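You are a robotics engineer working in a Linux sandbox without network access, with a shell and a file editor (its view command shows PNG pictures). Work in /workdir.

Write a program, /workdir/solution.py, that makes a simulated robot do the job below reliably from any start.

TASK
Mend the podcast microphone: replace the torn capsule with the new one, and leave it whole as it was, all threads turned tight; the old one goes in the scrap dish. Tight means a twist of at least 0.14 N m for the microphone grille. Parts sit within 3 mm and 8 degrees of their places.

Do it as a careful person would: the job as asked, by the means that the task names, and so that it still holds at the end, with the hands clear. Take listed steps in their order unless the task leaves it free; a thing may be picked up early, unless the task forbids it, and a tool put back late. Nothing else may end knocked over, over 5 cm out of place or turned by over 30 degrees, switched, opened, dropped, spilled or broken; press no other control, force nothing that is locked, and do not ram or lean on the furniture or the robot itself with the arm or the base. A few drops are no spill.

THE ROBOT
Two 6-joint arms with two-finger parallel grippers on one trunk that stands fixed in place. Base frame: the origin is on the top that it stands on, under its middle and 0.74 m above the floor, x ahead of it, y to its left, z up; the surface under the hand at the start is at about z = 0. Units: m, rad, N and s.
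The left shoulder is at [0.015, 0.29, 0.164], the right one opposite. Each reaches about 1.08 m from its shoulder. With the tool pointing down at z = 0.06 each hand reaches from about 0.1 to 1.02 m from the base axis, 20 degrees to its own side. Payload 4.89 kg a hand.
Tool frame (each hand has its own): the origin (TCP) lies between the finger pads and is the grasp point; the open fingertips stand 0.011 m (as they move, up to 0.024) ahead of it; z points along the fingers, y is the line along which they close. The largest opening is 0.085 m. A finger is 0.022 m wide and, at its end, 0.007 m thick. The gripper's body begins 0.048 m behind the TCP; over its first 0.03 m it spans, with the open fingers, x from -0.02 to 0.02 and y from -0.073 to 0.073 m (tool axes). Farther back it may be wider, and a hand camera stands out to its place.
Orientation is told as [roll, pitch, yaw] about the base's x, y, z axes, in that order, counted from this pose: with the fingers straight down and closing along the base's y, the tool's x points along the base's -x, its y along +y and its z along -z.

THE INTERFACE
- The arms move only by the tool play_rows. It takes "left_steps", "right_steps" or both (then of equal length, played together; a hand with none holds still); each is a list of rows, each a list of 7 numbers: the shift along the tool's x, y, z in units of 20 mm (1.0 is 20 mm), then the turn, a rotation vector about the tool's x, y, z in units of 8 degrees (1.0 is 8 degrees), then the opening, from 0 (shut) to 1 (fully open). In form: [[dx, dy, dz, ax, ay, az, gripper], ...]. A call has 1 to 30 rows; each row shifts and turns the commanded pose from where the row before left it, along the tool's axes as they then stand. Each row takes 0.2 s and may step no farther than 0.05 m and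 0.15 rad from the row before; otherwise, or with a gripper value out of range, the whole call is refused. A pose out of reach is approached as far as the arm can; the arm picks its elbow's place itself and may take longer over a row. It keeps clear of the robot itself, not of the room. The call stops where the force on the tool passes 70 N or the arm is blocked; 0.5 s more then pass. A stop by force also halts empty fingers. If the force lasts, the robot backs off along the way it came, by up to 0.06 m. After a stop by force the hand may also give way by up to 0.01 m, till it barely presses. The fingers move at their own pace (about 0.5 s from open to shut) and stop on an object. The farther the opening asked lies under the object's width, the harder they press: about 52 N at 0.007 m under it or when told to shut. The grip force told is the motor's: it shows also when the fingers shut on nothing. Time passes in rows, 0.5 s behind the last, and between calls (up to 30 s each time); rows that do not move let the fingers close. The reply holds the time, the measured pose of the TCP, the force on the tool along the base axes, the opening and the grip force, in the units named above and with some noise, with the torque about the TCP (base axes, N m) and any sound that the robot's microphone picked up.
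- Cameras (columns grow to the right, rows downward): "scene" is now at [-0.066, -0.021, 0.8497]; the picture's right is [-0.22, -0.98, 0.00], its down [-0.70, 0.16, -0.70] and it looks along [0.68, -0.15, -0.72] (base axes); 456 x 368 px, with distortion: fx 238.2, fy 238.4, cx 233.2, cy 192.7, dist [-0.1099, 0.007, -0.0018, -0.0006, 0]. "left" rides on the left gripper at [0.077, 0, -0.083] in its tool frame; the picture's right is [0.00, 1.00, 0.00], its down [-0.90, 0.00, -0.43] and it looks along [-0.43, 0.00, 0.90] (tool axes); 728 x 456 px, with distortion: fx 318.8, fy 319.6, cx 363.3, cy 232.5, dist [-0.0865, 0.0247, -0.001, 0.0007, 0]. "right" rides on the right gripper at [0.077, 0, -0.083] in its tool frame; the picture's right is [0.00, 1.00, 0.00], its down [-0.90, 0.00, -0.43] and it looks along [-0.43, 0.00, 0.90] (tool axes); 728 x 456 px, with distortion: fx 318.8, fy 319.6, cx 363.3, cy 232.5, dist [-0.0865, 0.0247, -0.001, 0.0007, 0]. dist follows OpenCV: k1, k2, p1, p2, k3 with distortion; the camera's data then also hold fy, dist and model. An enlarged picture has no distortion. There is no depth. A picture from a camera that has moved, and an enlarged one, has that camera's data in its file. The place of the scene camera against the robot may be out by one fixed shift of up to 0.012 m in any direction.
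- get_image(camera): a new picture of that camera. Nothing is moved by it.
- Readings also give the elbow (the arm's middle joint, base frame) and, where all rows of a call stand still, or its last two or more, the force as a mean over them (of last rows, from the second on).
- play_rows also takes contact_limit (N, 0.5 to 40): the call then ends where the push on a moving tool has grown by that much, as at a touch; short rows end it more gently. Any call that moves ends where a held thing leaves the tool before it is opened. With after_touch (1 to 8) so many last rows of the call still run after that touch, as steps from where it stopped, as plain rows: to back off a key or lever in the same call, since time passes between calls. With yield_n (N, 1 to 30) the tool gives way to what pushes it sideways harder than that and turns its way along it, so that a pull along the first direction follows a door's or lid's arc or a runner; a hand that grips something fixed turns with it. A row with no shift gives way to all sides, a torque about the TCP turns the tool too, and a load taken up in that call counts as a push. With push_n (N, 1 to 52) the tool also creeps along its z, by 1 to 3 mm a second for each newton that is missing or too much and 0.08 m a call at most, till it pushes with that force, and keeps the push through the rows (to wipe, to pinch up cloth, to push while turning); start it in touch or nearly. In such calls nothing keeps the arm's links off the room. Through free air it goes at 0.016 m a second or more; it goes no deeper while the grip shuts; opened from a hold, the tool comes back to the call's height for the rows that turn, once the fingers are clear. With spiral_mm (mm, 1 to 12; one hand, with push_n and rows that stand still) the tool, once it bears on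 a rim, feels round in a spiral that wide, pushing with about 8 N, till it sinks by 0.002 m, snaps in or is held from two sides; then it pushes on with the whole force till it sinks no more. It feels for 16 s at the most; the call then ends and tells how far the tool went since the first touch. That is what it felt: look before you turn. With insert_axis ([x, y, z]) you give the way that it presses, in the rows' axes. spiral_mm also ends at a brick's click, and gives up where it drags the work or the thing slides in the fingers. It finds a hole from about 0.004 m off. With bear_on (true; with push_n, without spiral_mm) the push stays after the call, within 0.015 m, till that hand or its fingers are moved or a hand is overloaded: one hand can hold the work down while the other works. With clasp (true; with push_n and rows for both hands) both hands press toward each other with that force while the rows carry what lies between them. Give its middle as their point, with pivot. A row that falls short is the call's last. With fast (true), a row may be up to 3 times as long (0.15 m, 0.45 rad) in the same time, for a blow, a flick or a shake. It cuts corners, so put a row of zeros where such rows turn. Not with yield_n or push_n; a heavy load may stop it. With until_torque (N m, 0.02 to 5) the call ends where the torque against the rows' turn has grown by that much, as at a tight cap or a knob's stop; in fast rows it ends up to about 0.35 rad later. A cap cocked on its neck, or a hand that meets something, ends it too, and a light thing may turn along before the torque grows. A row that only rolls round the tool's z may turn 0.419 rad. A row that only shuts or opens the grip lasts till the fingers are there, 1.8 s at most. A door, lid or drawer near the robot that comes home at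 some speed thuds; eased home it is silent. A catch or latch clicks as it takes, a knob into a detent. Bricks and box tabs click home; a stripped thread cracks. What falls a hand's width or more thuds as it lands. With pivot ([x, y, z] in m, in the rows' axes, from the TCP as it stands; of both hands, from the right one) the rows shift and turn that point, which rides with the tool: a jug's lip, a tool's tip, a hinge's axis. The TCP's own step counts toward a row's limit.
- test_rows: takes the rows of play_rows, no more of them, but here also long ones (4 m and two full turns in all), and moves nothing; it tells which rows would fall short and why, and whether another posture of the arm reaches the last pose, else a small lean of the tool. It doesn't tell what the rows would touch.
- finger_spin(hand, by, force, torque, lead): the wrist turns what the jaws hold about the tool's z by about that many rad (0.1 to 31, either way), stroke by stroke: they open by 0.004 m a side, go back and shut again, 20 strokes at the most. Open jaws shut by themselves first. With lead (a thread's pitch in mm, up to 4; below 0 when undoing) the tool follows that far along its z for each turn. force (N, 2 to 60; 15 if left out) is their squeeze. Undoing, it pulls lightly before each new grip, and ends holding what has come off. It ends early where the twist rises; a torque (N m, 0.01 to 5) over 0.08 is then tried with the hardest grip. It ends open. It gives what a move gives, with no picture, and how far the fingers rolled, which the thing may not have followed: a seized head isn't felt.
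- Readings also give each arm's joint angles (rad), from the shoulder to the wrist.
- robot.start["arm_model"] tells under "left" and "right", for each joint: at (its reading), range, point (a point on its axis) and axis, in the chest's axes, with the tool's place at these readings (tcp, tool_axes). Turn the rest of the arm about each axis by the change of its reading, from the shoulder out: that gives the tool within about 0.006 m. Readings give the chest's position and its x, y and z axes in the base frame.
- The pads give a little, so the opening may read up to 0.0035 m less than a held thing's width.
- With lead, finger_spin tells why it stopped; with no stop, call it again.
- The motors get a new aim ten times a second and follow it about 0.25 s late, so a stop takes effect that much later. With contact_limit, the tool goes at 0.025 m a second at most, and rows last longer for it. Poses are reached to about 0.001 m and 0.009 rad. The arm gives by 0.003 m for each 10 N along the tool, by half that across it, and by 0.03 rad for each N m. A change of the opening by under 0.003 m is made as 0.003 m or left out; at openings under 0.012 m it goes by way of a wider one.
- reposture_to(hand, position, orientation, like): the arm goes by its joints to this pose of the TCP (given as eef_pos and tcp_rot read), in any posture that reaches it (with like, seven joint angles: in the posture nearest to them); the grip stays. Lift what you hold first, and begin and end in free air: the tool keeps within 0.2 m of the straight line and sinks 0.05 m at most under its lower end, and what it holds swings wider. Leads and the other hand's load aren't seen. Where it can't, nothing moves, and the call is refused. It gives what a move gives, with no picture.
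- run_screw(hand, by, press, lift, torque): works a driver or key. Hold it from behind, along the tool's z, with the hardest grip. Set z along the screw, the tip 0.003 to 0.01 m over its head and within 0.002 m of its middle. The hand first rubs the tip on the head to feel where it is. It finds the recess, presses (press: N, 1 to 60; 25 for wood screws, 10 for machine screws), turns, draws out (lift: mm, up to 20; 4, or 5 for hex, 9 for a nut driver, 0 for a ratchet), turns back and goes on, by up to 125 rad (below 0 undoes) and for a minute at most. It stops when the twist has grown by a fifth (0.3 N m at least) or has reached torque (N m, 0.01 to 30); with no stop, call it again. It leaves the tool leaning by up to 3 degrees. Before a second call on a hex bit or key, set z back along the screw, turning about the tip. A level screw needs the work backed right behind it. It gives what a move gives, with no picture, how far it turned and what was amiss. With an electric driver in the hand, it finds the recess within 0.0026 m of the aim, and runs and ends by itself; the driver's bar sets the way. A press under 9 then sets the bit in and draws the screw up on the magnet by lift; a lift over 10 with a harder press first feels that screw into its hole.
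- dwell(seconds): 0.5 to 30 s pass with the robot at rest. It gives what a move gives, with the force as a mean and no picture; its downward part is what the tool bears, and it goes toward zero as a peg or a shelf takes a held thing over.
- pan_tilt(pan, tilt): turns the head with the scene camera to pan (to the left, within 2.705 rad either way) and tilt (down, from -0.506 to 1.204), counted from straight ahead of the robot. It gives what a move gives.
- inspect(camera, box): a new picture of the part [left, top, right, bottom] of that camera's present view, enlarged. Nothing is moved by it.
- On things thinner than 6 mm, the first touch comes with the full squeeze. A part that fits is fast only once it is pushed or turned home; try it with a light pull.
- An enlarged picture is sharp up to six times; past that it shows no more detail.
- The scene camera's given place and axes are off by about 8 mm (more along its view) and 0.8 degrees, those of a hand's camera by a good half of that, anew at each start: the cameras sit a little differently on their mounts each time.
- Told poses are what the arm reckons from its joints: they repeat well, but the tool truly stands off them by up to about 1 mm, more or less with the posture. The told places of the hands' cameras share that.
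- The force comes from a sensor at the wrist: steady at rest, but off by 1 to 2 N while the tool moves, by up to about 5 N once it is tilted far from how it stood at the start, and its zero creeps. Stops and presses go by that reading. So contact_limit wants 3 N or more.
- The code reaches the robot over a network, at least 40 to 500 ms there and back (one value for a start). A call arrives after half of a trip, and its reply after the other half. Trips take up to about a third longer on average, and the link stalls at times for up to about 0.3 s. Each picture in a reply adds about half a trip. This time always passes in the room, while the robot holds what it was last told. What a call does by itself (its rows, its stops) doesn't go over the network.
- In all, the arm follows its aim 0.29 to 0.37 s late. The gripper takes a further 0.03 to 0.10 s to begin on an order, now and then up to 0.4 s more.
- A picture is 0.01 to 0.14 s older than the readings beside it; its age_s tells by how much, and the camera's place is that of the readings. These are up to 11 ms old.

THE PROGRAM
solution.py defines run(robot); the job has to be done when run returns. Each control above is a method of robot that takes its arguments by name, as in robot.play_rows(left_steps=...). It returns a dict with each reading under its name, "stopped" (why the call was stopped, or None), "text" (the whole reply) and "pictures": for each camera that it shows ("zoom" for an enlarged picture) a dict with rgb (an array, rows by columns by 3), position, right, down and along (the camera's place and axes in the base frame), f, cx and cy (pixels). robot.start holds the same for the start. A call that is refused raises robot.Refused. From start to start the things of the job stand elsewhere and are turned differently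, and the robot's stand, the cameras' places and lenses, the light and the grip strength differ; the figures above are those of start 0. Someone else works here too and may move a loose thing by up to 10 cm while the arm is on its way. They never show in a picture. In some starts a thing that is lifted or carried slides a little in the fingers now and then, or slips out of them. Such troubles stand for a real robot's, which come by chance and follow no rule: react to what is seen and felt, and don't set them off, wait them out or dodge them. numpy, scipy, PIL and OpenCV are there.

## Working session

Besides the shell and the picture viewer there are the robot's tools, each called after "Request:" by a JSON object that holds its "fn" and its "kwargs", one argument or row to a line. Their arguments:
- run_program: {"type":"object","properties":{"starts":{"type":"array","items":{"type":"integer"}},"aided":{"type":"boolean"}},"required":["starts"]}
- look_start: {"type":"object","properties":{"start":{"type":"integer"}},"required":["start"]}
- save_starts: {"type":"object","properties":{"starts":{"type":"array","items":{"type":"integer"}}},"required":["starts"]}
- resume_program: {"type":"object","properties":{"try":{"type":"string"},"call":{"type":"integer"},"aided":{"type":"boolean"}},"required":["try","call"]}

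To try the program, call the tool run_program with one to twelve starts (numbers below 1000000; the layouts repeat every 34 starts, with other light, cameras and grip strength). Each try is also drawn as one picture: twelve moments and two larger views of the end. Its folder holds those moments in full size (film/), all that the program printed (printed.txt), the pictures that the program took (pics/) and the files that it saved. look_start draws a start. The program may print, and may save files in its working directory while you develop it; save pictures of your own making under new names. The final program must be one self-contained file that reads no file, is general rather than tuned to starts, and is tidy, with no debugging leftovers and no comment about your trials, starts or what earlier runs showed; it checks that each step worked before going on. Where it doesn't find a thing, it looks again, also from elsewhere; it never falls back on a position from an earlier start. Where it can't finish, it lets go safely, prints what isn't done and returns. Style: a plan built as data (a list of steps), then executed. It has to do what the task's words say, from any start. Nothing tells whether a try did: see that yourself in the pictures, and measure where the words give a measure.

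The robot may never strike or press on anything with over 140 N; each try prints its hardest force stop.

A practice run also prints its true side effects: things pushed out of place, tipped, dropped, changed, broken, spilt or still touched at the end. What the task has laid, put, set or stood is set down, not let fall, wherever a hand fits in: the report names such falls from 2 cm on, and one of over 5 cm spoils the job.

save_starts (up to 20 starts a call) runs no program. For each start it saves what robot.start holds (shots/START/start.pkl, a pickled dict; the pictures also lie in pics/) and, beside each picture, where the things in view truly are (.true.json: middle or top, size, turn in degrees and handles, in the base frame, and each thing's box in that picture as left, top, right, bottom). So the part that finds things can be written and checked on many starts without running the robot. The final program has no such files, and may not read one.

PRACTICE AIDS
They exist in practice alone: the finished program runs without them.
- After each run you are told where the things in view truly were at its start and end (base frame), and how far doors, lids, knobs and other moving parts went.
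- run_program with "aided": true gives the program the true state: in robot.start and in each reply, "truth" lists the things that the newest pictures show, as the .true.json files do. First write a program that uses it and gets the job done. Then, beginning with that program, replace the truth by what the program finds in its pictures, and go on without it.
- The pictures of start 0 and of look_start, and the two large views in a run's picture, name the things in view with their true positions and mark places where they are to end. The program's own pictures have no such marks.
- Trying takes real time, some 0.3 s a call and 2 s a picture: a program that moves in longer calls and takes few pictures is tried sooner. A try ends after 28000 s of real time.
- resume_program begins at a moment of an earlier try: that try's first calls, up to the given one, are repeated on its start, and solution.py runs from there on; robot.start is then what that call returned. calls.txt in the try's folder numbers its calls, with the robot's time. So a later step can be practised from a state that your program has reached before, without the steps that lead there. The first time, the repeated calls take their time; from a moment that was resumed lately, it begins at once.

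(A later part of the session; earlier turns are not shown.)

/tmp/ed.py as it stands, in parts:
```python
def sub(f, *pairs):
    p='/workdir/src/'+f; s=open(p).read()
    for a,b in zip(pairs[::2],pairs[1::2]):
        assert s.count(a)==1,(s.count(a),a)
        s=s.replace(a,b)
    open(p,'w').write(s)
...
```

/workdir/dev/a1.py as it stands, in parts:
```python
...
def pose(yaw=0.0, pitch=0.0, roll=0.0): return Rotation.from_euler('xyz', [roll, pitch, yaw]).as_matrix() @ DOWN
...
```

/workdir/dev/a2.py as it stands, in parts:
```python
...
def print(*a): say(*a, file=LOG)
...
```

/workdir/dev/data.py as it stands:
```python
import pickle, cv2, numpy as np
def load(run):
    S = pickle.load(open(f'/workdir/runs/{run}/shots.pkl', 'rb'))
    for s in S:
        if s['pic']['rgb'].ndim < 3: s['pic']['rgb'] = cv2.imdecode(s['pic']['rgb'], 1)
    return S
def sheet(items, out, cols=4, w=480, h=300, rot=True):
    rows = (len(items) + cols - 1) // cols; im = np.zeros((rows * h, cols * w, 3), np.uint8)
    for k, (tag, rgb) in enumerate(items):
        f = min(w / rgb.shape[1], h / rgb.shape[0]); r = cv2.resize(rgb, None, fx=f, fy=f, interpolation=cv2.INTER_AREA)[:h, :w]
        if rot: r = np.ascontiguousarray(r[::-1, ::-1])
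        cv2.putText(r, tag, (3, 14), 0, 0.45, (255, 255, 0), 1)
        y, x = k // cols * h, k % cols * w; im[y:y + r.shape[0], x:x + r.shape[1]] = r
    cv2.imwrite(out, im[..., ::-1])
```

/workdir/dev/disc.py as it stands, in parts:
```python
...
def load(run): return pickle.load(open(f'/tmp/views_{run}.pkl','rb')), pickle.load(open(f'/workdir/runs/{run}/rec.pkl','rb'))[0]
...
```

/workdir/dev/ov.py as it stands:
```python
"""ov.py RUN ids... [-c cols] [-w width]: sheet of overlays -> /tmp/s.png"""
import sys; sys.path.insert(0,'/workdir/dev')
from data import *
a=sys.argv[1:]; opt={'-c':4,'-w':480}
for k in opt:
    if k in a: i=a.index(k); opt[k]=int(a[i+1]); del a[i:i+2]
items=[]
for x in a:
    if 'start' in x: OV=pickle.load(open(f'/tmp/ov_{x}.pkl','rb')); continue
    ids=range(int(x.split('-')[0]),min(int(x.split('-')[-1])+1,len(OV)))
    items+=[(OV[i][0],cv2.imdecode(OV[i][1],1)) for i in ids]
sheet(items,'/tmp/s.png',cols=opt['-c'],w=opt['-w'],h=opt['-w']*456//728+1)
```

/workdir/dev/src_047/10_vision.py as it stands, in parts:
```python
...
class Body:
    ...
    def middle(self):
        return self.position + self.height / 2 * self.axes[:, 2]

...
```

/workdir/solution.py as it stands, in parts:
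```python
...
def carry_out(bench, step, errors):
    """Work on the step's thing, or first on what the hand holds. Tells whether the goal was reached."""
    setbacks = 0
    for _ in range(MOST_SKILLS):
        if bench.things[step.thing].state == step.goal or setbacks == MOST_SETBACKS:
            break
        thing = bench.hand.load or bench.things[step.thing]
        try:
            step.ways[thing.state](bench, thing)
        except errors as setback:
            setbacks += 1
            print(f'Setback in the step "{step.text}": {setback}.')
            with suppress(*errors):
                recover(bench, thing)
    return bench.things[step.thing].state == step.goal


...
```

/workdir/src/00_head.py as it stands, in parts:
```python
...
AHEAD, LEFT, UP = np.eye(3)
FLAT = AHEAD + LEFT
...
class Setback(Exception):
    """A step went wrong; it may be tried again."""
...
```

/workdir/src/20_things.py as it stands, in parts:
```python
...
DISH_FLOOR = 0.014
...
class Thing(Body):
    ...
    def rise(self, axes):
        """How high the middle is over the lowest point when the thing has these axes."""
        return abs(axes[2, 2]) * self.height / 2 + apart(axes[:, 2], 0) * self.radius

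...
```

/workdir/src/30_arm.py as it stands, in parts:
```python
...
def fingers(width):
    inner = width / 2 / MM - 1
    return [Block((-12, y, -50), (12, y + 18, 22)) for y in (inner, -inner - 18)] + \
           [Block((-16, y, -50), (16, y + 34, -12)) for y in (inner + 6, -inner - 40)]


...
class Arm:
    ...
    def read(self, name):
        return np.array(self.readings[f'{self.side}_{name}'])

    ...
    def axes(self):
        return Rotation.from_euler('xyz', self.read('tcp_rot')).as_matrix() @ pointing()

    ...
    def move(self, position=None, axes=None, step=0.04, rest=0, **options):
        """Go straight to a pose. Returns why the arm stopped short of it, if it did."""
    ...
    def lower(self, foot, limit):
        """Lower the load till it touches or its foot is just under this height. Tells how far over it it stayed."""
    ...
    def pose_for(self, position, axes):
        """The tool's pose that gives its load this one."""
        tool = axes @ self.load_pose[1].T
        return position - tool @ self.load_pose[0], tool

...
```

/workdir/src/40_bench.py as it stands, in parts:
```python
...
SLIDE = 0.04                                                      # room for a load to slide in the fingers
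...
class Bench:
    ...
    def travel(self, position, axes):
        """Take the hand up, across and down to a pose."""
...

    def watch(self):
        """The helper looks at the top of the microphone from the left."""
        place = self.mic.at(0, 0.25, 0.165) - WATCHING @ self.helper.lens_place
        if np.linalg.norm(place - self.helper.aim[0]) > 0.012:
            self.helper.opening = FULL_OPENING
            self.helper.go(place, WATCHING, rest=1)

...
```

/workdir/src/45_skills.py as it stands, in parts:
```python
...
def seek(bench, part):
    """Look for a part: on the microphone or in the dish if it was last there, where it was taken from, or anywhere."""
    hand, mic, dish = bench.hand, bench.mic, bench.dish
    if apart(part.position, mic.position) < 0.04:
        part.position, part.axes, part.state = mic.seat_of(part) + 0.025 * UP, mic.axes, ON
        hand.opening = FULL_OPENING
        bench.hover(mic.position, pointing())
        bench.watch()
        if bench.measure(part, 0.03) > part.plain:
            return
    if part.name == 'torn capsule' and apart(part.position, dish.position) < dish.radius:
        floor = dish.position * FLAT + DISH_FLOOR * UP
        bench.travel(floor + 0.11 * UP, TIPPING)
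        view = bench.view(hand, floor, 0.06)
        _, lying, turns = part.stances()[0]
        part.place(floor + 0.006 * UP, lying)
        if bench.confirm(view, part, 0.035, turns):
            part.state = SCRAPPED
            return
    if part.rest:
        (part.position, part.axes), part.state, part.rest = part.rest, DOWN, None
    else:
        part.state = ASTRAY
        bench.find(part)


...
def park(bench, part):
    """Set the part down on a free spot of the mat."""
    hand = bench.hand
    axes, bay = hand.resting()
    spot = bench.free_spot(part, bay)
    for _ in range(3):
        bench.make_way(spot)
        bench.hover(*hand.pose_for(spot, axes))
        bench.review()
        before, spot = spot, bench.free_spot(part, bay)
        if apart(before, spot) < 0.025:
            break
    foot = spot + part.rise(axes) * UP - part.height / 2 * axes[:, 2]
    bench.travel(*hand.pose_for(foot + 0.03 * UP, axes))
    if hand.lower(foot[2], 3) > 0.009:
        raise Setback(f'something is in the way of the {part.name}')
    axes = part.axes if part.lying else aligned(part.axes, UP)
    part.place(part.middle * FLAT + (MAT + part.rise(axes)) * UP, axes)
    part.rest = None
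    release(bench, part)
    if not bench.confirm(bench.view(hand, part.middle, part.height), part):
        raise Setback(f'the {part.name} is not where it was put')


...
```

View /tmp/s.png

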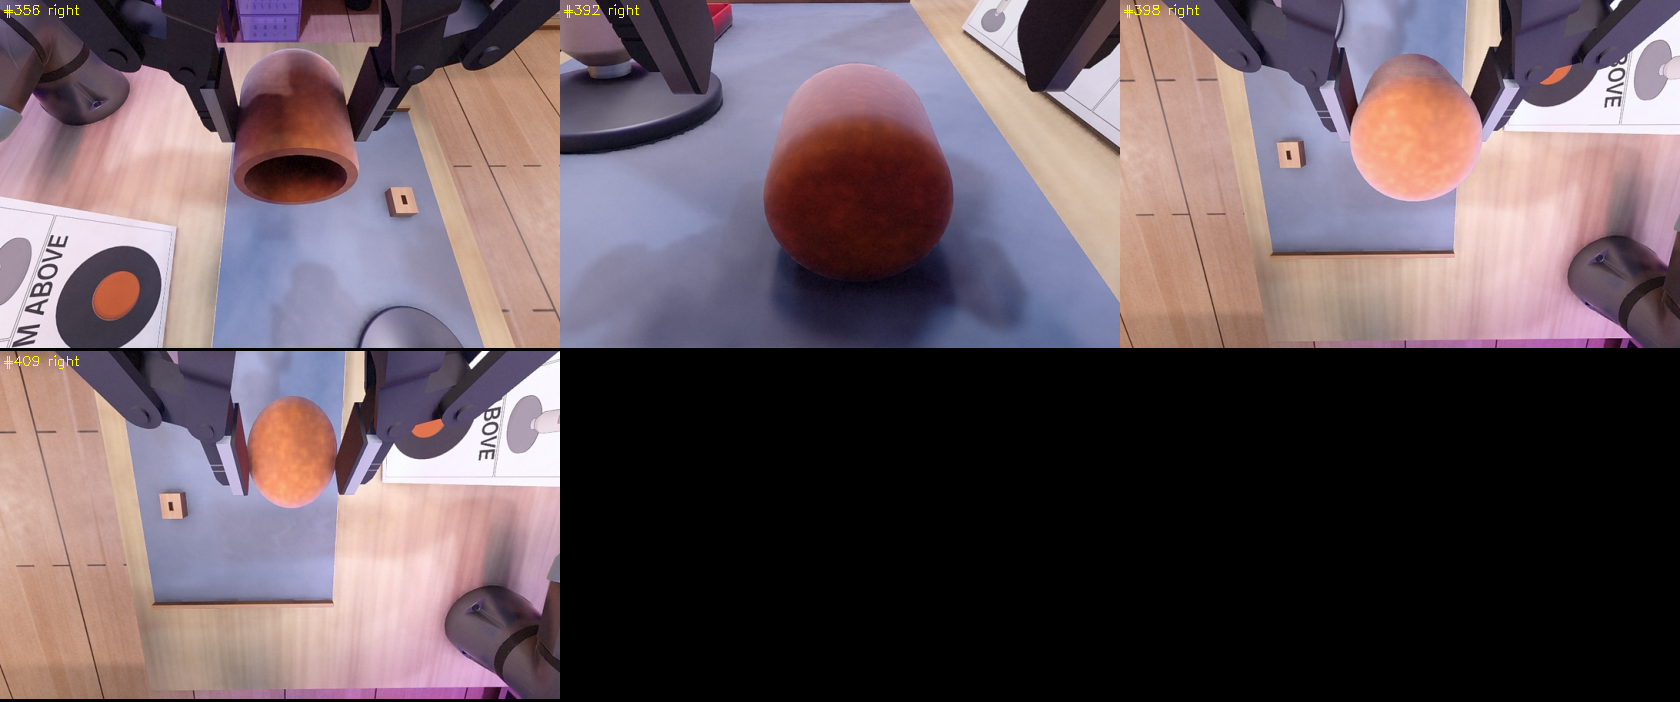

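```bash
cd /workdir; cat > dev/pulls.py <<'E'
import pickle,glob,numpy as np,sys
for f in sorted(sum([glob.glob(f'/workdir/runs/{g}_start*/rec.pkl') for g in sys.argv[1:]],[])):
    try: start,calls=pickle.load(open(f,'rb'))
    except Exception: continue
    rows=[(i,k,r) for i,(nm,k,r) in enumerate(calls,1) if nm=='play_rows' and isinstance(r,dict) and 'right_steps' in k]
    op=lambda k: round(k['right_steps'][-1][6]*85,1)
    js=[j for j,(i,k,r) in enumerate(rows) if op(k)==53.0]
    if not js: continue
    j=js[0]; z0=rows[j][2]['right_eef_pos'][2]; out=[]
    for i,k,r in rows[j:j+14]:
        if op(k) not in (53.0,46.0): break
        if len(out) and op(k)==46.0 and sum(o[0]=='[' for o in out)>=2: break
        s=f"{(r['right_eef_pos'][2]-z0)*1e3:.0f}:{r['right_gripper_force']:.0f}"+('L' if 'left the' in (r['stopped'] or '') else '')
        out.append(f"[{s} w{r['right_gripper_width']*1e3:.0f}]" if op(k)==46.0 else s)
    print(f.split('/')[3],' '.join(out))
E
python3 dev/pulls.py 048 049 036 037 038 039 040 | cut -c1-130
```

```text
036_start56 0:16 14:17 37:16 47:17 55:16 72:2 82:2 [82:4 w46] [109:3 w46]
036_start58 0:21 14:21 36:20 45:21 55:21 71:2 81:2 [80:3 w45] [109:3 w45]
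036_start59 0:13 15:13 39:13 46:13 56:13 72:4L 72:4 82:3L 82:1 92:1 [92:3 w46] [109:3 w46]
036_start60 0:27 11:25 34:27 44:26 53:26 70:1 80:1 [80:3L w44] [108:3 w44]
036_start61 0:19 13:19 36:19 47:19 61:1 70:2 [71:3 w45] [109:4 w45]
036_start62 0:24 13:24 35:23 44:24 56:24 71:2 81:1 [81:3 w46] [108:3 w46]
036_start63 0:16 14:16 37:15 45:15 56:15 71:1 81:1 [81:2L w47] [109:2 w47]
036_start64 0:18 14:18 36:18 46:18 56:18 71:1 81:1 [81:3 w46] [108:4 w46]
036_start65 0:18 14:18 36:18 47:18 64:7 72:1 81:1 [81:3 w46] [109:2 w46]
036_start66 0:27 11:28 32:27 46:27 61:2L 62:1 72:1 [72:4 w44] [109:4 w44]
036_start67 0:12 14:12 37:12 47:12 61:9 71:1 81:1 [81:2 w46] [108:2 w46]
036_start68 0:27 13:26 33:26 45:26 60:2 70:1 [70:4 w44] [107:4 w44]
048_start69 0:17 12:16 35:17 45:16 62:2 71:1 [71:3 w46] [108:3 w46]
048_start70 0:18 14:17 35:18 45:16 55:17 71:0 81:1 [81:2 w46] [108:2 w46]
048_start71 0:20 16:22 35:23 45:22 55:22 70:22L 70:22 80:2 90:2 [90:4 w45] [108:3 w45]
048_start72 0:25 12:26 34:26 45:25 58:20 71:1 81:2 [81:3 w44] [108:3 w44]
048_start73 0:16 12:16 35:16 45:15 61:9 71:2 80:0 [80:3 w46] [108:3 w46]
048_start74 0:21 13:21 36:21 45:22 55:21 71:1L 71:1 82:1 [81:3 w44] [109:4 w44]
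048_start75 0:16 15:16 37:16 48:16 56:15 74:6 81:2 91:1 [91:3 w46] [109:3 w46]
048_start76 0:17 13:17 36:17 46:18 60:2 70:1 [70:2 w46] [109:3 w46]
048_start77 0:16 14:16 36:16 46:17 60:1 71:1 [71:3 w46] [108:2 w46]
048_start78 0:18 12:18 35:18 45:18 59:5 70:1 80:1 [80:3 w46] [109:3 w46]
048_start79 0:20 13:20 35:20 46:20 56:17 71:1 81:0 [81:2 w44] [109:2 w44]
048_start80 0:29 12:29 32:29 43:30 60:3 71:2 [71:3 w44] [108:3 w44]
049_start81 0:17 13:17 34:17 46:17 60:2 71:1 [71:21L w55] [109:0L w46]
049_start82 0:17 13:17 34:17 46:17 59:1 70:2 [70:3 w44] [109:3 w44]
049_start83 0:18 13:19 37:24 45:24 54:24 72:22L 72:22 77:19 91:1 101:1 [101:3 w46] [107:3 w46]
049_start84 0:20 13:19 35:20 45:19 55:20 71:2 81:2 [81:3 w45] [108:4 w45]
049_start85 0:26 13:26 34:25 45:25 62:13L 62:14 70:2 81:1 [81:4 w43] [108:4 w43]
049_start86 0:27 12:27 33:28 45:27 60:2 72:1 [71:3 w43] [109:2 w43]
049_start87 0:24 13:24 34:25 45:24 60:2 71:1 [71:3 w44] [108:3 w44]
049_start88 0:27 12:26 33:26 45:26 62:13L 62:14 71:1 81:2 [80:5 w43] [109:5 w43]
049_start89 0:25 11:24 35:25 44:25 60:4 71:2 [70:4 w43] [108:4 w43]
049_start90 0:17 11:18 37:21 44:22 61:2L 62:2 72:1 [72:2 w46] [108:2 w46]
049_start91 0:14 13:14 36:15 46:14 61:1 71:1 [71:2 w46] [108:2 w46]
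049_start92 0:18 13:17 36:18 45:18 60:1 71:1 [70:2 w46] [109:2 w46]
```

```bash
cd /workdir; for f in runs/0[2-4]*/printed.txt; do r=$(echo $f | cut -d/ -f2); grep -q 'experiment' runs/$r/solution.py && continue; grep -h 'left the fingers' $f | sed "s/^/$r /"; done | sed 's/Setback in the step//; s/has left the fingers.//' | cut -c1-100; echo; for f in runs/0[2-4]*/printed.txt; do r=$(echo $f | cut -d/ -f2); grep -q 'experiment' runs/$r/solution.py || echo ${r%_*}; done | uniq -c | tr '\n' ' '; grep -h 'play_rows\|\. #' /tmp/log_049_start81.txt | awk '/force on the tool changed/' | tail -9 | cut -c1-70; for s in 048_start75 048_start76 049_start81; do awk '/== scrap/,/== seek/' /tmp/log_$s.txt | grep changed | cut -c1-100; done
```

```text
022_start4  "put on the foam": the foam 
025_start12  "take off the grille": the grille 
025_start12  "put on the foam": the foam 
025_start26  "screw on the grille": the grille 
025_start30  "take off the foam": the foam 
028_start30  "take off the grille": the grille 
028_start37  "take off the grille": the grille 
028_start42  "screw on the grille": the grille 
029_start54  "take off the grille": the grille 
048_start75  "take off the grille": the grille 
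048_start76  "put on the foam": the foam 
049_start81  "take off the foam": the foam 
049_start81  "put on the foam": the foam 

      1 020       1 021       4 022       1 023      12 024      12 025       1 026       1 027      12 028      12 029       1 030       1 031       1 032       1 033       1 034      12 036       2 037       4 038       1 039       1 040       1 041       1 042      12 048      12 049    . #440 t874.3 r n7 [0.4451, 0.1124, 0.0871] [0.002, 0.698, -1.574] 
   . #449 t889.8 r n7 [0.4438, 0.113, 0.0867] [-0.01, 0.698, -1.581] F
   . #458 t905.4 r n7 [0.4445, 0.1126, 0.0864] [-0.007, 0.698, -1.571]
   . #459 t906.8 r n7 [0.4445, 0.1127, 0.0857] [-0.007, 0.698, -1.571]
   . #468 t922.5 r n7 [0.4446, 0.1122, 0.0855] [0.003, 0.698, -1.573] 
   . #469 t924.0 r n7 [0.4444, 0.1125, 0.0859] [0.003, 0.698, -1.573] 
   . #476 t946.7 r n22 [0.4456, -0.1183, 0.0836] [0.0, -0.005, 0.0] F 
   . #477 t948.2 r n14 [0.4456, -0.1182, 0.0825] [0.0, -0.005, 0.0] F 
   . #478 t949.5 r n14 [0.4457, -0.1181, 0.082] [0.0, -0.005, 0.0] F [
   . #201 t323.8 r n10 [0.6064, -0.1546, 0.0483] [-0.007, 0.525, 2.005] F [1.2, 2.6, -0.6] Tz -0.13 
   . #169 t281.7 r n10 [0.6061, -0.2059, 0.0487] [-0.002, 0.524, 2.009] F [-0.1, -2.8, 1.5] Tz 0.1 w
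   . #181 t369.4 r n10 [0.6038, -0.2046, 0.0494] [-0.004, 0.52, 2.005] F [-1.1, 0.8, -1.1] Tz 0.09 w
```

```bash
cd /workdir; grep -l 'in the way' runs/0[2-4]*/printed.txt; python3 - <<'E'
exec(open('/workdir/dev/ed.py').read())
sub('40_bench.py', '''    def watch(self):
''', '''    def set_down(self, middle, axes):
        """Feel the way down with the load, toward this pose. It touches earlier if it has slid in the fingers."""
        hand = self.hand
        foot = middle - hand.load.height / 2 * axes[:, 2]
        self.travel(*hand.pose_for(foot + 0.07 * UP, axes))
        if hand.lower(foot[2], 3) > SLIDE:
            raise Setback(f'something is in the way of the {hand.load.name}')

    def watch(self):
''')
sub('45_skills.py', '''    foot = spot + part.rise(axes) * UP - part.height / 2 * axes[:, 2]
    bench.travel(*hand.pose_for(foot + 0.03 * UP, axes))
    if hand.lower(foot[2], 3) > 0.009:
        raise Setback(f'something is in the way of the {part.name}')
''', '''    bench.set_down(spot + part.rise(axes) * UP, axes)
''', '''    floor = dish.position * FLAT + DISH_FLOOR * UP
    bench.travel(floor + 0.05 * UP - offset, axes)
    for _ in range(2):
        hand.move(floor - offset, step=0.005, contact_limit=3)
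        if capsule.middle[2] < DISH_FLOOR + 0.026:
            break
    else:
        raise Setback('something is in the way in the dish')
''', '''    bench.set_down(dish.position * FLAT + (DISH_FLOOR + 0.017) * UP, capsule.axes)
''')
E
grep -n -A22 '^def scrap' src/45_skills.py; dev/build.sh dev/rec.py
```

```text
runs/049_start81/printed.txt
221:def scrap(bench, capsule):
222-    """Lay the capsule in the dish. The hand leans, so that the capsule has not far to tip."""
223-    hand, dish, axes = bench.hand, bench.dish, TIPPING
224-    offset = axes @ ((capsule.middle - hand.position) @ hand.axes)
225-    for _ in range(4):
226-        place = dish.position
227-        bench.make_way(place)
228-        bench.hover(place - offset, axes)
229-        if not bench.confirm(bench.view(hand, place, 0.09), dish):
230-            bench.find(dish)
231-        elif apart(place, dish.position) < 0.01:
232-            break
233-    else:
234-        raise Setback('the dish does not stay in its place')
235-    bench.set_down(dish.position * FLAT + (DISH_FLOOR + 0.017) * UP, capsule.axes)
236-    hand.leave(ASTRAY)
237-    hand.grip(0.038)
238-    hand.go(hand.aim[0] - 0.02 * axes[:, 2] + 0.02 * UP)
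239-
240-
241-def hold_over(bench, part, gap, aside=0.0):
242-    hand, mic = bench.hand, bench.mic
243-    hand.settle(*hand.pose_for(mic.at(z=mic.top + gap) + aside, mic.axes if part.keyed else hand.righted()), step=0.02)
1429 solution.py
```

```bash
cd /workdir; python3 - <<'E'
exec(open('/workdir/dev/ed.py').read())
sub('40_bench.py', '''    def set_down(self, middle, axes):
''', '''    def set_down(self, foot, axes):
''', '''        foot = middle - hand.load.height / 2 * axes[:, 2]
''', '')
sub('45_skills.py', '''    bench.set_down(spot + part.rise(axes) * UP, axes)
''', '''    bench.set_down(spot + part.rise(axes) * UP - part.height / 2 * axes[:, 2], axes)
''', '''    bench.set_down(dish.position * FLAT + (DISH_FLOOR + 0.017) * UP, capsule.axes)
''', '''    bench.set_down((dish.position + capsule.position - capsule.middle) * FLAT + DISH_FLOOR * UP, capsule.axes)
''')
E
dev/build.sh dev/rec.py
```

```text
1428 solution.py
```

Request:
{"fn": "run_program", "kwargs": {
  "starts": [81,93,94,95,96,97,98,99]
}}

```text
start 81: the program ran to its end; ended at 706 s after 362 calls; force stops 0; side effects: none; picture: runs/050_start81/film.png
truly, at the start (base frame, m): foam windscreen middle [0.59, -0.015, 0.164], turned 90.0 degrees; new capsule middle [0.62, 0.185, 0.045], turned 90.0 degrees; microphone grille middle [0.59, -0.015, 0.153], turned 90.0 degrees; scrap dish top [0.61, -0.215, 0.014], turned 90.0 degrees; scrap dish middle [0.61, -0.215, 0.021], turned 90.0 degrees; podcast microphone middle [0.59, -0.015, 0.074], turned 90.0 degrees
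truly, at the end (base frame, m): foam windscreen middle [0.59, -0.013, 0.164], turned 89.0 degrees; new capsule middle [0.59, -0.013, 0.151], turned 92.0 degrees; microphone grille middle [0.59, -0.013, 0.153], turned 90.0 degrees; torn capsule middle [0.605, -0.207, 0.02], turned -154.0 degrees; scrap dish top [0.61, -0.215, 0.014], turned 90.0 degrees; podcast microphone middle [0.59, -0.013, 0.074], turned 92.0 degrees; podcast microphone tray middle [0.52, -0.015, 0.016], turned 90.0 degrees; scrap dish middle [0.61, -0.215, 0.021], turned 90.0 degrees
The microphone is mended.

start 93: the program ran to its end; ended at 776 s after 381 calls; force stops 0; side effects: none; picture: runs/050_start93/film.png
truly, at the start (base frame, m): foam windscreen middle [0.59, 0.035, 0.164], turned 90.0 degrees; new capsule middle [0.62, 0.235, 0.045], turned 90.0 degrees; microphone grille middle [0.59, 0.035, 0.153], turned 90.0 degrees; scrap dish top [0.61, -0.165, 0.014], turned 90.0 degrees; scrap dish middle [0.61, -0.165, 0.021], turned 90.0 degrees; reel deck stop button middle [0.634, -0.625, 0.154], slid to -0.0 (shut 0.0, open 0.002); reel deck play button middle [0.676, -0.625, 0.154], slid to -0.0 (shut 0.0, open 0.002); reel deck wind button middle [0.718, -0.625, 0.154], slid to -0.0 (shut 0.0, open 0.002); podcast microphone middle [0.59, 0.035, 0.074], turned 90.0 degrees; reel deck rewind button middle [0.76, -0.625, 0.154], slid to -0.0 (shut 0.0, open 0.002); podcast microphone tray middle [0.52, 0.035, 0.016], turned 90.0 degrees
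truly, at the end (base frame, m): foam windscreen middle [0.593, 0.037, 0.164], turned 92.0 degrees; new capsule middle [0.593, 0.037, 0.151], turned 92.0 degrees; microphone grille middle [0.593, 0.037, 0.153], turned 57.0 degrees; torn capsule middle [0.606, -0.155, 0.02], turned -146.0 degrees; scrap dish top [0.61, -0.165, 0.014], turned 90.0 degrees; podcast microphone middle [0.593, 0.037, 0.074], turned 92.0 degrees; podcast microphone tray middle [0.52, 0.035, 0.016], turned 90.0 degrees; scrap dish middle [0.61, -0.165, 0.021], turned 90.0 degrees
truly, parts that move: reel deck stop button slides from 0 (shut) to 2 (open) mm: -0 at the start, -0 to -0 on the way, -0 at the end; reel deck play button slides from 0 (shut) to 2 (open) mm: -0 at the start, -0 to -0 on the way, -0 at the end; reel deck wind button slides from 0 (shut) to 2 (open) mm: -0 at the start, -0 to -0 on the way, -0 at the end; reel deck rewind button slides from 0 (shut) to 2 (open) mm: -0 at the start, -0 to -0 on the way, -0 at the end
Setback in the step "screw on the grille": the grille is not where it was.
The microphone is mended.

start 94: the program ran to its end; ended at 626 s after 356 calls; force stops 0; side effects: none; picture: runs/050_start94/film.png
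truly, at the start (base frame, m): foam windscreen middle [0.59, -0.015, 0.164], turned 90.0 degrees; new capsule middle [0.62, 0.185, 0.045], turned 90.0 degrees; microphone grille middle [0.59, -0.015, 0.153], turned 90.0 degrees; scrap dish top [0.61, -0.215, 0.014], turned 90.0 degrees; podcast microphone middle [0.59, -0.015, 0.074], turned 90.0 degrees; scrap dish middle [0.61, -0.215, 0.021], turned 90.0 degrees; podcast microphone tray middle [0.52, -0.015, 0.016], turned 90.0 degrees
truly, at the end (base frame, m): foam windscreen middle [0.592, -0.014, 0.164], turned 92.0 degrees; new capsule middle [0.592, -0.014, 0.151], turned 91.0 degrees; microphone grille middle [0.592, -0.014, 0.153], turned 89.0 degrees; torn capsule middle [0.608, -0.207, 0.02], turned -156.0 degrees; scrap dish top [0.61, -0.215, 0.014], turned 90.0 degrees; podcast microphone middle [0.592, -0.014, 0.074], turned 91.0 degrees; podcast microphone tray middle [0.52, -0.015, 0.016], turned 90.0 degrees; scrap dish middle [0.61, -0.215, 0.021], turned 90.0 degrees
The microphone is mended.

start 95: the program ran to its end; ended at 688 s after 362 calls; force stops 0; side effects: none; picture: runs/050_start95/film.png
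truly, at the start (base frame, m): foam windscreen middle [0.59, -0.115, 0.164], turned 90.0 degrees; new capsule middle [0.62, 0.085, 0.045], turned 90.0 degrees; microphone grille middle [0.59, -0.115, 0.153], turned 90.0 degrees; scrap dish top [0.61, -0.315, 0.014], turned 90.0 degrees; scrap dish middle [0.61, -0.315, 0.021], turned 90.0 degrees; podcast microphone middle [0.59, -0.115, 0.074], turned 90.0 degrees; podcast microphone tray middle [0.52, -0.115, 0.016], turned 90.0 degrees; microphone leaflet middle [0.198, -0.124, 0.133], turned 99.0 degrees
truly, at the end (base frame, m): foam windscreen middle [0.588, -0.115, 0.164], turned 94.0 degrees; new capsule middle [0.588, -0.115, 0.151], turned 93.0 degrees; microphone grille middle [0.588, -0.115, 0.153], turned 122.0 degrees; torn capsule middle [0.604, -0.306, 0.02], turned -155.0 degrees; scrap dish top [0.61, -0.315, 0.014], turned 90.0 degrees; podcast microphone middle [0.588, -0.115, 0.074], turned 93.0 degrees; podcast microphone tray middle [0.52, -0.115, 0.016], turned 90.0 degrees; scrap dish middle [0.61, -0.315, 0.021], turned 90.0 degrees
The microphone is mended.

start 96: the program ran to its end; ended at 651 s after 364 calls; force stops 0; side effects: none; picture: runs/050_start96/film.png
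truly, at the start (base frame, m): foam windscreen middle [0.59, -0.065, 0.164], turned 90.0 degrees; new capsule middle [0.62, 0.135, 0.045], turned 90.0 degrees; microphone grille middle [0.59, -0.065, 0.153], turned 90.0 degrees; scrap dish top [0.61, -0.265, 0.014], turned 90.0 degrees; scrap dish middle [0.61, -0.265, 0.021], turned 90.0 degrees; podcast microphone middle [0.59, -0.065, 0.074], turned 90.0 degrees; podcast microphone tray middle [0.52, -0.065, 0.016], turned 90.0 degrees; microphone leaflet middle [0.192, -0.129, 0.133], turned 98.0 degrees
truly, at the end (base frame, m): foam windscreen middle [0.594, -0.065, 0.164], turned 94.0 degrees; new capsule middle [0.594, -0.066, 0.151], turned 91.0 degrees; microphone grille middle [0.594, -0.066, 0.153], turned 101.0 degrees; torn capsule middle [0.608, -0.256, 0.02], turned -154.0 degrees; scrap dish top [0.61, -0.265, 0.014], turned 90.0 degrees; podcast microphone middle [0.594, -0.066, 0.074], turned 92.0 degrees; podcast microphone tray middle [0.52, -0.065, 0.016], turned 90.0 degrees; scrap dish middle [0.61, -0.265, 0.021], turned 90.0 degrees
The microphone is mended.

start 97: the program ran to its end; ended at 565 s after 360 calls; force stops 0; side effects: none; picture: runs/050_start97/film.png
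truly, at the start (base frame, m): foam windscreen middle [0.59, -0.015, 0.164], turned 90.0 degrees; new capsule middle [0.62, 0.185, 0.045], turned 90.0 degrees; microphone grille middle [0.59, -0.015, 0.153], turned 90.0 degrees; scrap dish top [0.61, -0.215, 0.014], turned 90.0 degrees; scrap dish middle [0.61, -0.215, 0.021], turned 90.0 degrees; podcast microphone middle [0.59, -0.015, 0.074], turned 90.0 degrees; microphone leaflet middle [0.197, -0.129, 0.133], turned 86.0 degrees; podcast microphone tray middle [0.52, -0.015, 0.016], turned 90.0 degrees
truly, at the end (base frame, m): foam windscreen middle [0.589, -0.012, 0.164], turned 90.0 degrees; new capsule middle [0.588, -0.012, 0.151], turned 91.0 degrees; microphone grille middle [0.588, -0.012, 0.153], turned 113.0 degrees; torn capsule middle [0.605, -0.207, 0.02], turned -155.0 degrees; scrap dish top [0.61, -0.215, 0.014], turned 90.0 degrees; podcast microphone middle [0.588, -0.012, 0.074], turned 92.0 degrees; podcast microphone tray middle [0.52, -0.015, 0.016], turned 90.0 degrees; scrap dish middle [0.61, -0.215, 0.021], turned 90.0 degrees
The microphone is mended.

start 98: the program ran to its end; ended at 606 s after 365 calls; force stops 0; side effects: none; picture: runs/050_start98/film.png
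truly, at the start (base frame, m): foam windscreen middle [0.59, -0.015, 0.164], turned 90.0 degrees; new capsule middle [0.62, 0.185, 0.045], turned 90.0 degrees; microphone grille middle [0.59, -0.015, 0.153], turned 90.0 degrees; scrap dish top [0.61, -0.215, 0.014], turned 90.0 degrees; scrap dish middle [0.61, -0.215, 0.021], turned 90.0 degrees; podcast microphone middle [0.59, -0.015, 0.074], turned 90.0 degrees; podcast microphone tray middle [0.52, -0.015, 0.016], turned 90.0 degrees
truly, at the end (base frame, m): foam windscreen middle [0.59, -0.015, 0.164], turned 98.0 degrees; new capsule middle [0.589, -0.015, 0.151], turned 93.0 degrees; microphone grille middle [0.589, -0.015, 0.153], turned 98.0 degrees; torn capsule middle [0.607, -0.21, 0.02], turned -156.0 degrees; scrap dish top [0.61, -0.215, 0.014], turned 90.0 degrees; podcast microphone middle [0.589, -0.015, 0.074], turned 92.0 degrees; podcast microphone tray middle [0.52, -0.015, 0.016], turned 90.0 degrees; scrap dish middle [0.61, -0.215, 0.021], turned 90.0 degrees
The microphone is mended.

start 99: the program ran to its end; ended at 1107 s after 709 calls; force stops 0; side effects: none; picture: runs/050_start99/film.png
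truly, at the start (base frame, m): foam windscreen middle [0.59, -0.115, 0.164], turned 90.0 degrees; new capsule middle [0.62, 0.085, 0.045], turned 90.0 degrees; microphone grille middle [0.59, -0.115, 0.153], turned 90.0 degrees; scrap dish top [0.61, -0.315, 0.014], turned 90.0 degrees; microphone leaflet middle [0.239, -0.202, 0.133], turned 91.0 degrees; scrap dish middle [0.61, -0.315, 0.021], turned 90.0 degrees; podcast microphone middle [0.59, -0.115, 0.074], turned 90.0 degrees
truly, at the end (base frame, m): inner pop screen middle [0.587, -0.113, 0.153], turned 99.0 degrees; foam windscreen middle [0.424, -0.259, 0.042], turned 85.0 degrees; new capsule middle [0.587, -0.113, 0.151], turned 93.0 degrees; microphone grille middle [0.442, -0.118, 0.043], turned -56.0 degrees; torn capsule middle [0.604, -0.304, 0.02], turned -150.0 degrees; scrap dish top [0.61, -0.315, 0.014], turned 90.0 degrees; podcast microphone middle [0.587, -0.113, 0.074], turned 92.0 degrees; microphone leaflet middle [0.239, -0.202, 0.133], turned 91.0 degrees; podcast microphone tray middle [0.52, -0.115, 0.016], turned 90.0 degrees; scrap dish middle [0.61, -0.315, 0.021], turned 90.0 degrees
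Setback in the step "plug in the new capsule": the new capsule sits 2.1 mm from its place.
Setback in the step "plug in the new capsule": the plug does not find its slot.
Setback in the step "plug in the new capsule": the new capsule does not show as it should in the fingers.
Setback in the step "plug in the new capsule": the new capsule does not show as it should in the fingers.
Setback in the step "plug in the new capsule": the new capsule does not show as it should in the fingers.
Setback in the step "plug in the new capsule": the new capsule does not show as it should in the fingers.
Setback in the step "plug in the new capsule": the new capsule does not show as it should in the fingers.
Setback in the step "plug in the new capsule": the new capsule does not show as it should in the fingers.
Setback in the step "screw on the grille": the grille has left the fingers.
Setback in the step "screw on the grille": the grille has left the fingers.
Setback in the step "screw on the grille": the grille has left the fingers.
Setback in the step "screw on the grille": the grille does not show as it should in the fingers.
Setback in the step "screw on the grille": the grille does not show as it should in the fingers.
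Setback in the step "screw on the grille": the grille does not show as it should in the fingers.
Setback in the step "screw on the grille": the grille does not show as it should in the fingers.
Setback in the step "screw on the grille": the grille does not show as it should in the fingers.
Setback in the step "screw on the grille": the grille does not show as it should in the fingers.
Setback in the step "screw on the grille": the grille does not show as it should in the fingers.
Not done: screw on the grille; put on the foam.
```

```bash
cd /workdir; python3 dev/replay.py 050_start99; grep -v '^   \.' /tmp/log_050_start99.txt | grep 'calibrate\|measure\|==\|!!\|bearing' | sed 's/Setback in the step//' | cut -c1-135 | head -95
```

```text
== survey microphone t0.0
  > calibrate ov[2, 3, 4, 5] microphone ag [0.92, 0.93, 0.92, 0.93] [ 589.3 -114.8   10.0] mount [ 2.0  3.0 -6.0]
  > calibrate ov[6] microphone ag [0.72] [ 589.3 -114.8   10.0] mount [-6.0 -1.9 -0.8]
== find dish t38.0
== find_spare new capsule t47.1
== pull_off foam t55.0
  > measure ov[13, 14] mic 8.5 -115.4   10.0] | foam 0.77 [0.72, 0.82] [ 588.3 -116.0  220.5]
== park foam t97.8
== unscrew grille t115.0
  > measure ov[20, 21] mic 8.0 -115.1   10.0] | grille 0.62 [0.5, 0.73] [ 587.3 -115.6  205.1]
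== park grille t199.8
== lift_off pop screen t215.2
  > measure ov[27, 28] mic 8.2 -115.0   10.0] | pop screen 0.83 [0.76, 0.91] [ 587.5 -115.0  191.8]
== park pop screen t228.5
== unplug torn capsule t250.1
  > bearing ov[35] ? ag [0.48] [ 588.5 -114.9   10.0]
  > bearing ov[37] ? ag [0.48] [ 588.3 -113.9   10.0]
== scrap torn capsule t292.6
== seek torn capsule t309.2
== pick_up new capsule t311.9
  > bearing ov[41] ? ag [0.74] [618.6  84.7  10.0]
== plug_in new capsule t343.8
  > bearing ov[43] ? ag [0.79] [ 587.6 -114.3   10.0]
  > measure ov[44, 45] mic 6.9 -115.0   10.0] | new capsule 0.52 [0.58, 0.46] [ 587.2 -114.8  177.7]
  > measure ov[46, 47] mic 7.8 -114.0   10.0] | new capsule 0.60 [0.69, 0.52] [ 587.4 -114.7  143.9]
  > measure ov[48, 49] mic 7.9 -114.0   10.0] | new capsule 0.55 [0.45, 0.65] [ 585.8 -113.5  129.5]
!!  "plug in the new capsule": the new capsule sits 2.1 mm from its place.
== seek new capsule t394.6
  > measure ov[50, 51] mic 7.7 -113.9   10.0] | new capsule 0.54 [0.45, 0.63] [ 585.6 -113.3  129.5]
== unplug new capsule t395.9
== plug_in new capsule t430.1
  > bearing ov[53] ? ag [0.79] [ 586.0 -113.0   10.0]
  > measure ov[54, 55] mic 5.6 -113.1   10.0] | new capsule 0.39 [0.42, 0.36] [ 586.8 -110.7  178.4]
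  > measure ov[56, 57] mic 6.2 -112.8   10.0] | new capsule 0.50 [0.39, 0.62] [ 586.5 -112.0  144.3]
!!  "plug in the new capsule": the plug does not find its slot.
== plug_in new capsule t498.4
  > bearing ov[59] ? ag [0.79] [ 586.1 -112.8   10.0]
  > measure ov[60, 61] mic 5.8 -112.9   10.0] | new capsule 0.35 [0.34, 0.37] [ 584.5 -113.0  181.0]
!!  "plug in the new capsule": the new capsule does not show as it should in the fingers.
== plug_in new capsule t509.2
  > bearing ov[63] ? ag [0.79] [ 586.1 -113.0   10.0]
  > measure ov[64, 65] mic 5.4 -112.7   10.0] | new capsule 0.35 [0.33, 0.37] [ 585.4 -112.8  176.3]
!!  "plug in the new capsule": the new capsule does not show as it should in the fingers.
== plug_in new capsule t520.0
  > bearing ov[67] ? ag [0.78] [ 586.2 -113.0   10.0]
  > measure ov[68, 69] mic 5.5 -112.9   10.0] | new capsule 0.32 [0.33, 0.31] [ 586.1 -112.8  178.4]
!!  "plug in the new capsule": the new capsule does not show as it should in the fingers.
== plug_in new capsule t530.8
  > bearing ov[71] ? ag [0.79] [ 586.1 -112.6   10.0]
  > measure ov[72, 73] mic 5.5 -112.8   10.0] | new capsule 0.34 [0.32, 0.36] [ 585.6 -112.3  177.5]
!!  "plug in the new capsule": the new capsule does not show as it should in the fingers.
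== plug_in new capsule t542.9
  > bearing ov[75] ? ag [0.79] [ 586.1 -112.6   10.0]
  > measure ov[76, 77] mic 5.5 -112.9   10.0] | new capsule 0.32 [0.3, 0.34] [ 585.7 -111.9  178.5]
!!  "plug in the new capsule": the new capsule does not show as it should in the fingers.
== plug_in new capsule t555.1
  > bearing ov[79] ? ag [0.78] [ 586.0 -112.7   10.0]
  > measure ov[80, 81] mic 5.6 -112.9   10.0] | new capsule 0.34 [0.3, 0.39] [ 585.8 -111.8  177.7]
!!  "plug in the new capsule": the new capsule does not show as it should in the fingers.
== plug_in new capsule t567.4
  > bearing ov[83] ? ag [0.78] [ 585.8 -112.5   10.0]
  > measure ov[84, 85] mic 5.5 -112.9   10.0] | new capsule 0.40 [0.32, 0.47] [ 584.5 -111.2  173.0]
  > measure ov[86, 87] mic 5.7 -112.7   10.0] | new capsule 0.58 [0.49, 0.67] [ 586.0 -112.2  144.6]
  > measure ov[88, 89] mic 6.2 -112.5   10.0] | new capsule 0.60 [0.59, 0.62] [ 586.1 -112.2  129.5]
== pick_up pop screen t606.5
== put_on pop screen t628.3
  > bearing ov[96] ? ag [0.55] [ 586.0 -112.8   10.0]
  > measure ov[97, 98] mic 5.9 -112.9   10.0] | pop screen 0.79 [0.77, 0.82] [ 585.8 -113.2  212.6]
  > measure ov[99, 100] mic 6.2 -112.6   10.0] | pop screen 0.85 [0.78, 0.91] [ 585.6 -112.9  178.5]
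  > measure ov[101, 102] mic 6.0 -112.7   10.0] | pop screen 0.84 [0.78, 0.89] [ 586.5 -112.8  128.0]
== pick_up grille t659.2
== screw_on grille t676.9
!!  "screw on the grille": the grille has left the fingers.
== seek grille t688.7
== pick_up grille t688.7
== screw_on grille t705.1
!!  "screw on the grille": the grille has left the fingers.
== seek grille t716.8
== pick_up grille t716.8
== park grille t746.5
!!  "screw on the grille": the grille has left the fingers.
== seek grille t761.5
== pick_up grille t761.5
== screw_on grille t790.3
  > measure ov[147, 148] mic 5.6 -112.6   10.0] | grille 0.24 [0.53, 0.27] [ 586.4 -112.6  217.9]
!!  "screw on the grille": the grille does not show as it should in the fingers.
== park grille t809.1
== pick_up grille t823.5
== screw_on grille t839.9
  > measure ov[158, 159] mic 5.8 -112.6   10.0] | grille 0.38 [0.56, 0.21] [ 585.8 -112.4  217.7]
!!  "screw on the grille": the grille does not show as it should in the fingers.
== park grille t855.2
== pick_up grille t869.3
== screw_on grille t884.4
  > measure ov[169, 170] mic 5.8 -112.8   10.0] | grille 0.39 [0.55, 0.23] [ 583.3 -113.3  217.1]
```

```bash
cd /workdir; python3 dev/ov.py 050_start99 48 49 60 61 146 147 148 159 -c 4 -w 490; awk '/== pick_up grille t659/,/== screw_on grille t790/' /tmp/log_050_start99.txt | grep '>\|==\|left the\|!!\|thud' | cut -c1-150 | head -60
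```

```text
== pick_up grille t659.2
  > confirm ov[103] grille ag [0.82] [ 441.6 -111.2   10.0]
  > confirm ov[104] foam ag [0.8] [ 444.2 -216.8   10.0]
  > confirm ov[105] microphone ag [0.83] [ 586.7 -110.9   10.0]
  > confirm ov[106] grille ag [0.75] [ 442.1 -111.7   10.0]
== screw_on grille t676.9
   . #429 t678.3 r n7 [0.4426, -0.1116, 0.1749] [-0.002, -0.007, -0.518] F [-0.4, 1.0, -0.7] Tz -0.01 w 0.0424 g 0.0  row 4 (right hand): the held thi
!! Setback in the step "screw on the grille": the grille has left the fingers.
== seek grille t688.7
== pick_up grille t688.7
  > confirm ov[107] grille ag [0.83] [ 440.1 -113.2   10.0]
  > confirm ov[108] foam ag [0.81] [ 444.3 -216.6   10.0]
  > confirm ov[109] microphone ag [0.83] [ 587.2 -110.5   10.0]
  > confirm ov[110] grille ag [0.74] [ 440.6 -112.7   10.0]
== screw_on grille t705.1
   . #450 t706.7 r n7 [0.441, -0.1124, 0.1862] [0.003, -0.002, -0.527] F [0.2, 1.0, -0.6] Tz -0.01 w 0.042 g 0.1  row 5 (right hand): the held thing l
!! Setback in the step "screw on the grille": the grille has left the fingers.
== seek grille t716.8
== pick_up grille t716.8
  > confirm ov[111] grille ag [0.2] [ 453.9 -104.2   10.0]
  > discover ov[112] grille ag [0.24] [ 449.7 -154.7   10.0]
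  > examine ov[113] grille ag [0.23] [ 459.7 -151.6   10.0]
  > examine ov[114] grille ag [0.33] [ 458.7 -143.8   11.1]
  > discover ov[115] grille ag [0.57] [ 457.9 -133.3   34.0]
  > examine ov[116] grille ag [0.76] [ 458.6 -133.4   34.0]
  > examine ov[117] grille ag [0.77] [ 460.3 -133.8   29.4]
  > examine ov[118] grille ag [0.56] [ 471.6 -198.4   34.0]
  > examine ov[119] grille ag [0.67] [ 473.6 -198.5   29.3]
  > confirm ov[120] foam ag [0.43] [ 434.9 -228.7   10.0]
  > discover ov[121] foam ag [0.79] [ 439.4 -241.2   10.0]
  > examine ov[122] foam ag [0.89] [ 439.5 -240.8   10.0]
  > examine ov[123] foam ag [0.61] [ 440.0 -251.3   14.0]
  > discover ov[124] foam ag [0.68] [ 458.5 -260.9   40.0]
  > examine ov[125] foam ag [0.38] [ 457.8 -261.9   40.0]
  > examine ov[126] foam ag [0.62] [ 456.4 -264.1   24.8]
  > examine ov[127] foam ag [0.4] [ 417.3 -219.5   40.0]
  > examine ov[128] foam ag [0.45] [ 422.7 -222.9   48.2]
  > confirm ov[129] microphone ag [0.83] [ 586.9 -110.9   10.0]
  > confirm ov[130] grille ag [0.77] [ 457.6 -133.9   34.0]
== park grille t746.5
   . #476 t751.2 r n7 [0.4667, -0.1761, 0.1919] [-0.003, 0.002, 1.759] F [0.6, 0.0, -0.2] Tz -0.01 w 0.0424 g 0.0  row 5 (right hand): the held thing 
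!! Setback in the step "screw on the grille": the grille has left the fingers.
== seek grille t761.5
== pick_up grille t761.5
  > confirm ov[131] grille ag [0.1] [ 459.8 -130.2   34.0]
  > discover ov[132] grille ag [0.76] [ 476.1 -219.5   10.0]
  > examine ov[133] grille ag [0.62] [ 472.4 -218.8   10.0]
  > examine ov[134] grille ag [0.7] [ 488.2 -222.1   12.0]
  > discover ov[135] grille ag [0.61] [ 448.0 -246.6   34.0]
  > confirm ov[136] foam ag [0.42] [ 428.3 -252.9   10.0]
  > discover ov[137] foam ag [0.82] [ 424.8 -260.2   10.0]
  > examine ov[138] foam ag [0.87] [ 424.7 -259.9   10.0]
  > examine ov[139] foam ag [0.77] [ 425.3 -270.5   11.5]
  > discover ov[140] foam ag [0.59] [ 432.6 -285.9   40.0]
  > examine ov[141] foam ag [0.39] [ 432.5 -284.5   40.0]
  > examine ov[142] foam ag [0.51] [ 433.2 -283.0   25.2]
  > examine ov[143] foam ag [0.41] [ 415.8 -227.6   40.0]
  > examine ov[144] foam ag [0.5] [ 416.9 -228.2   31.8]
  > confirm ov[145] grille ag [0.65] [ 472.5 -218.9   10.0]
== screw_on grille t790.3
```

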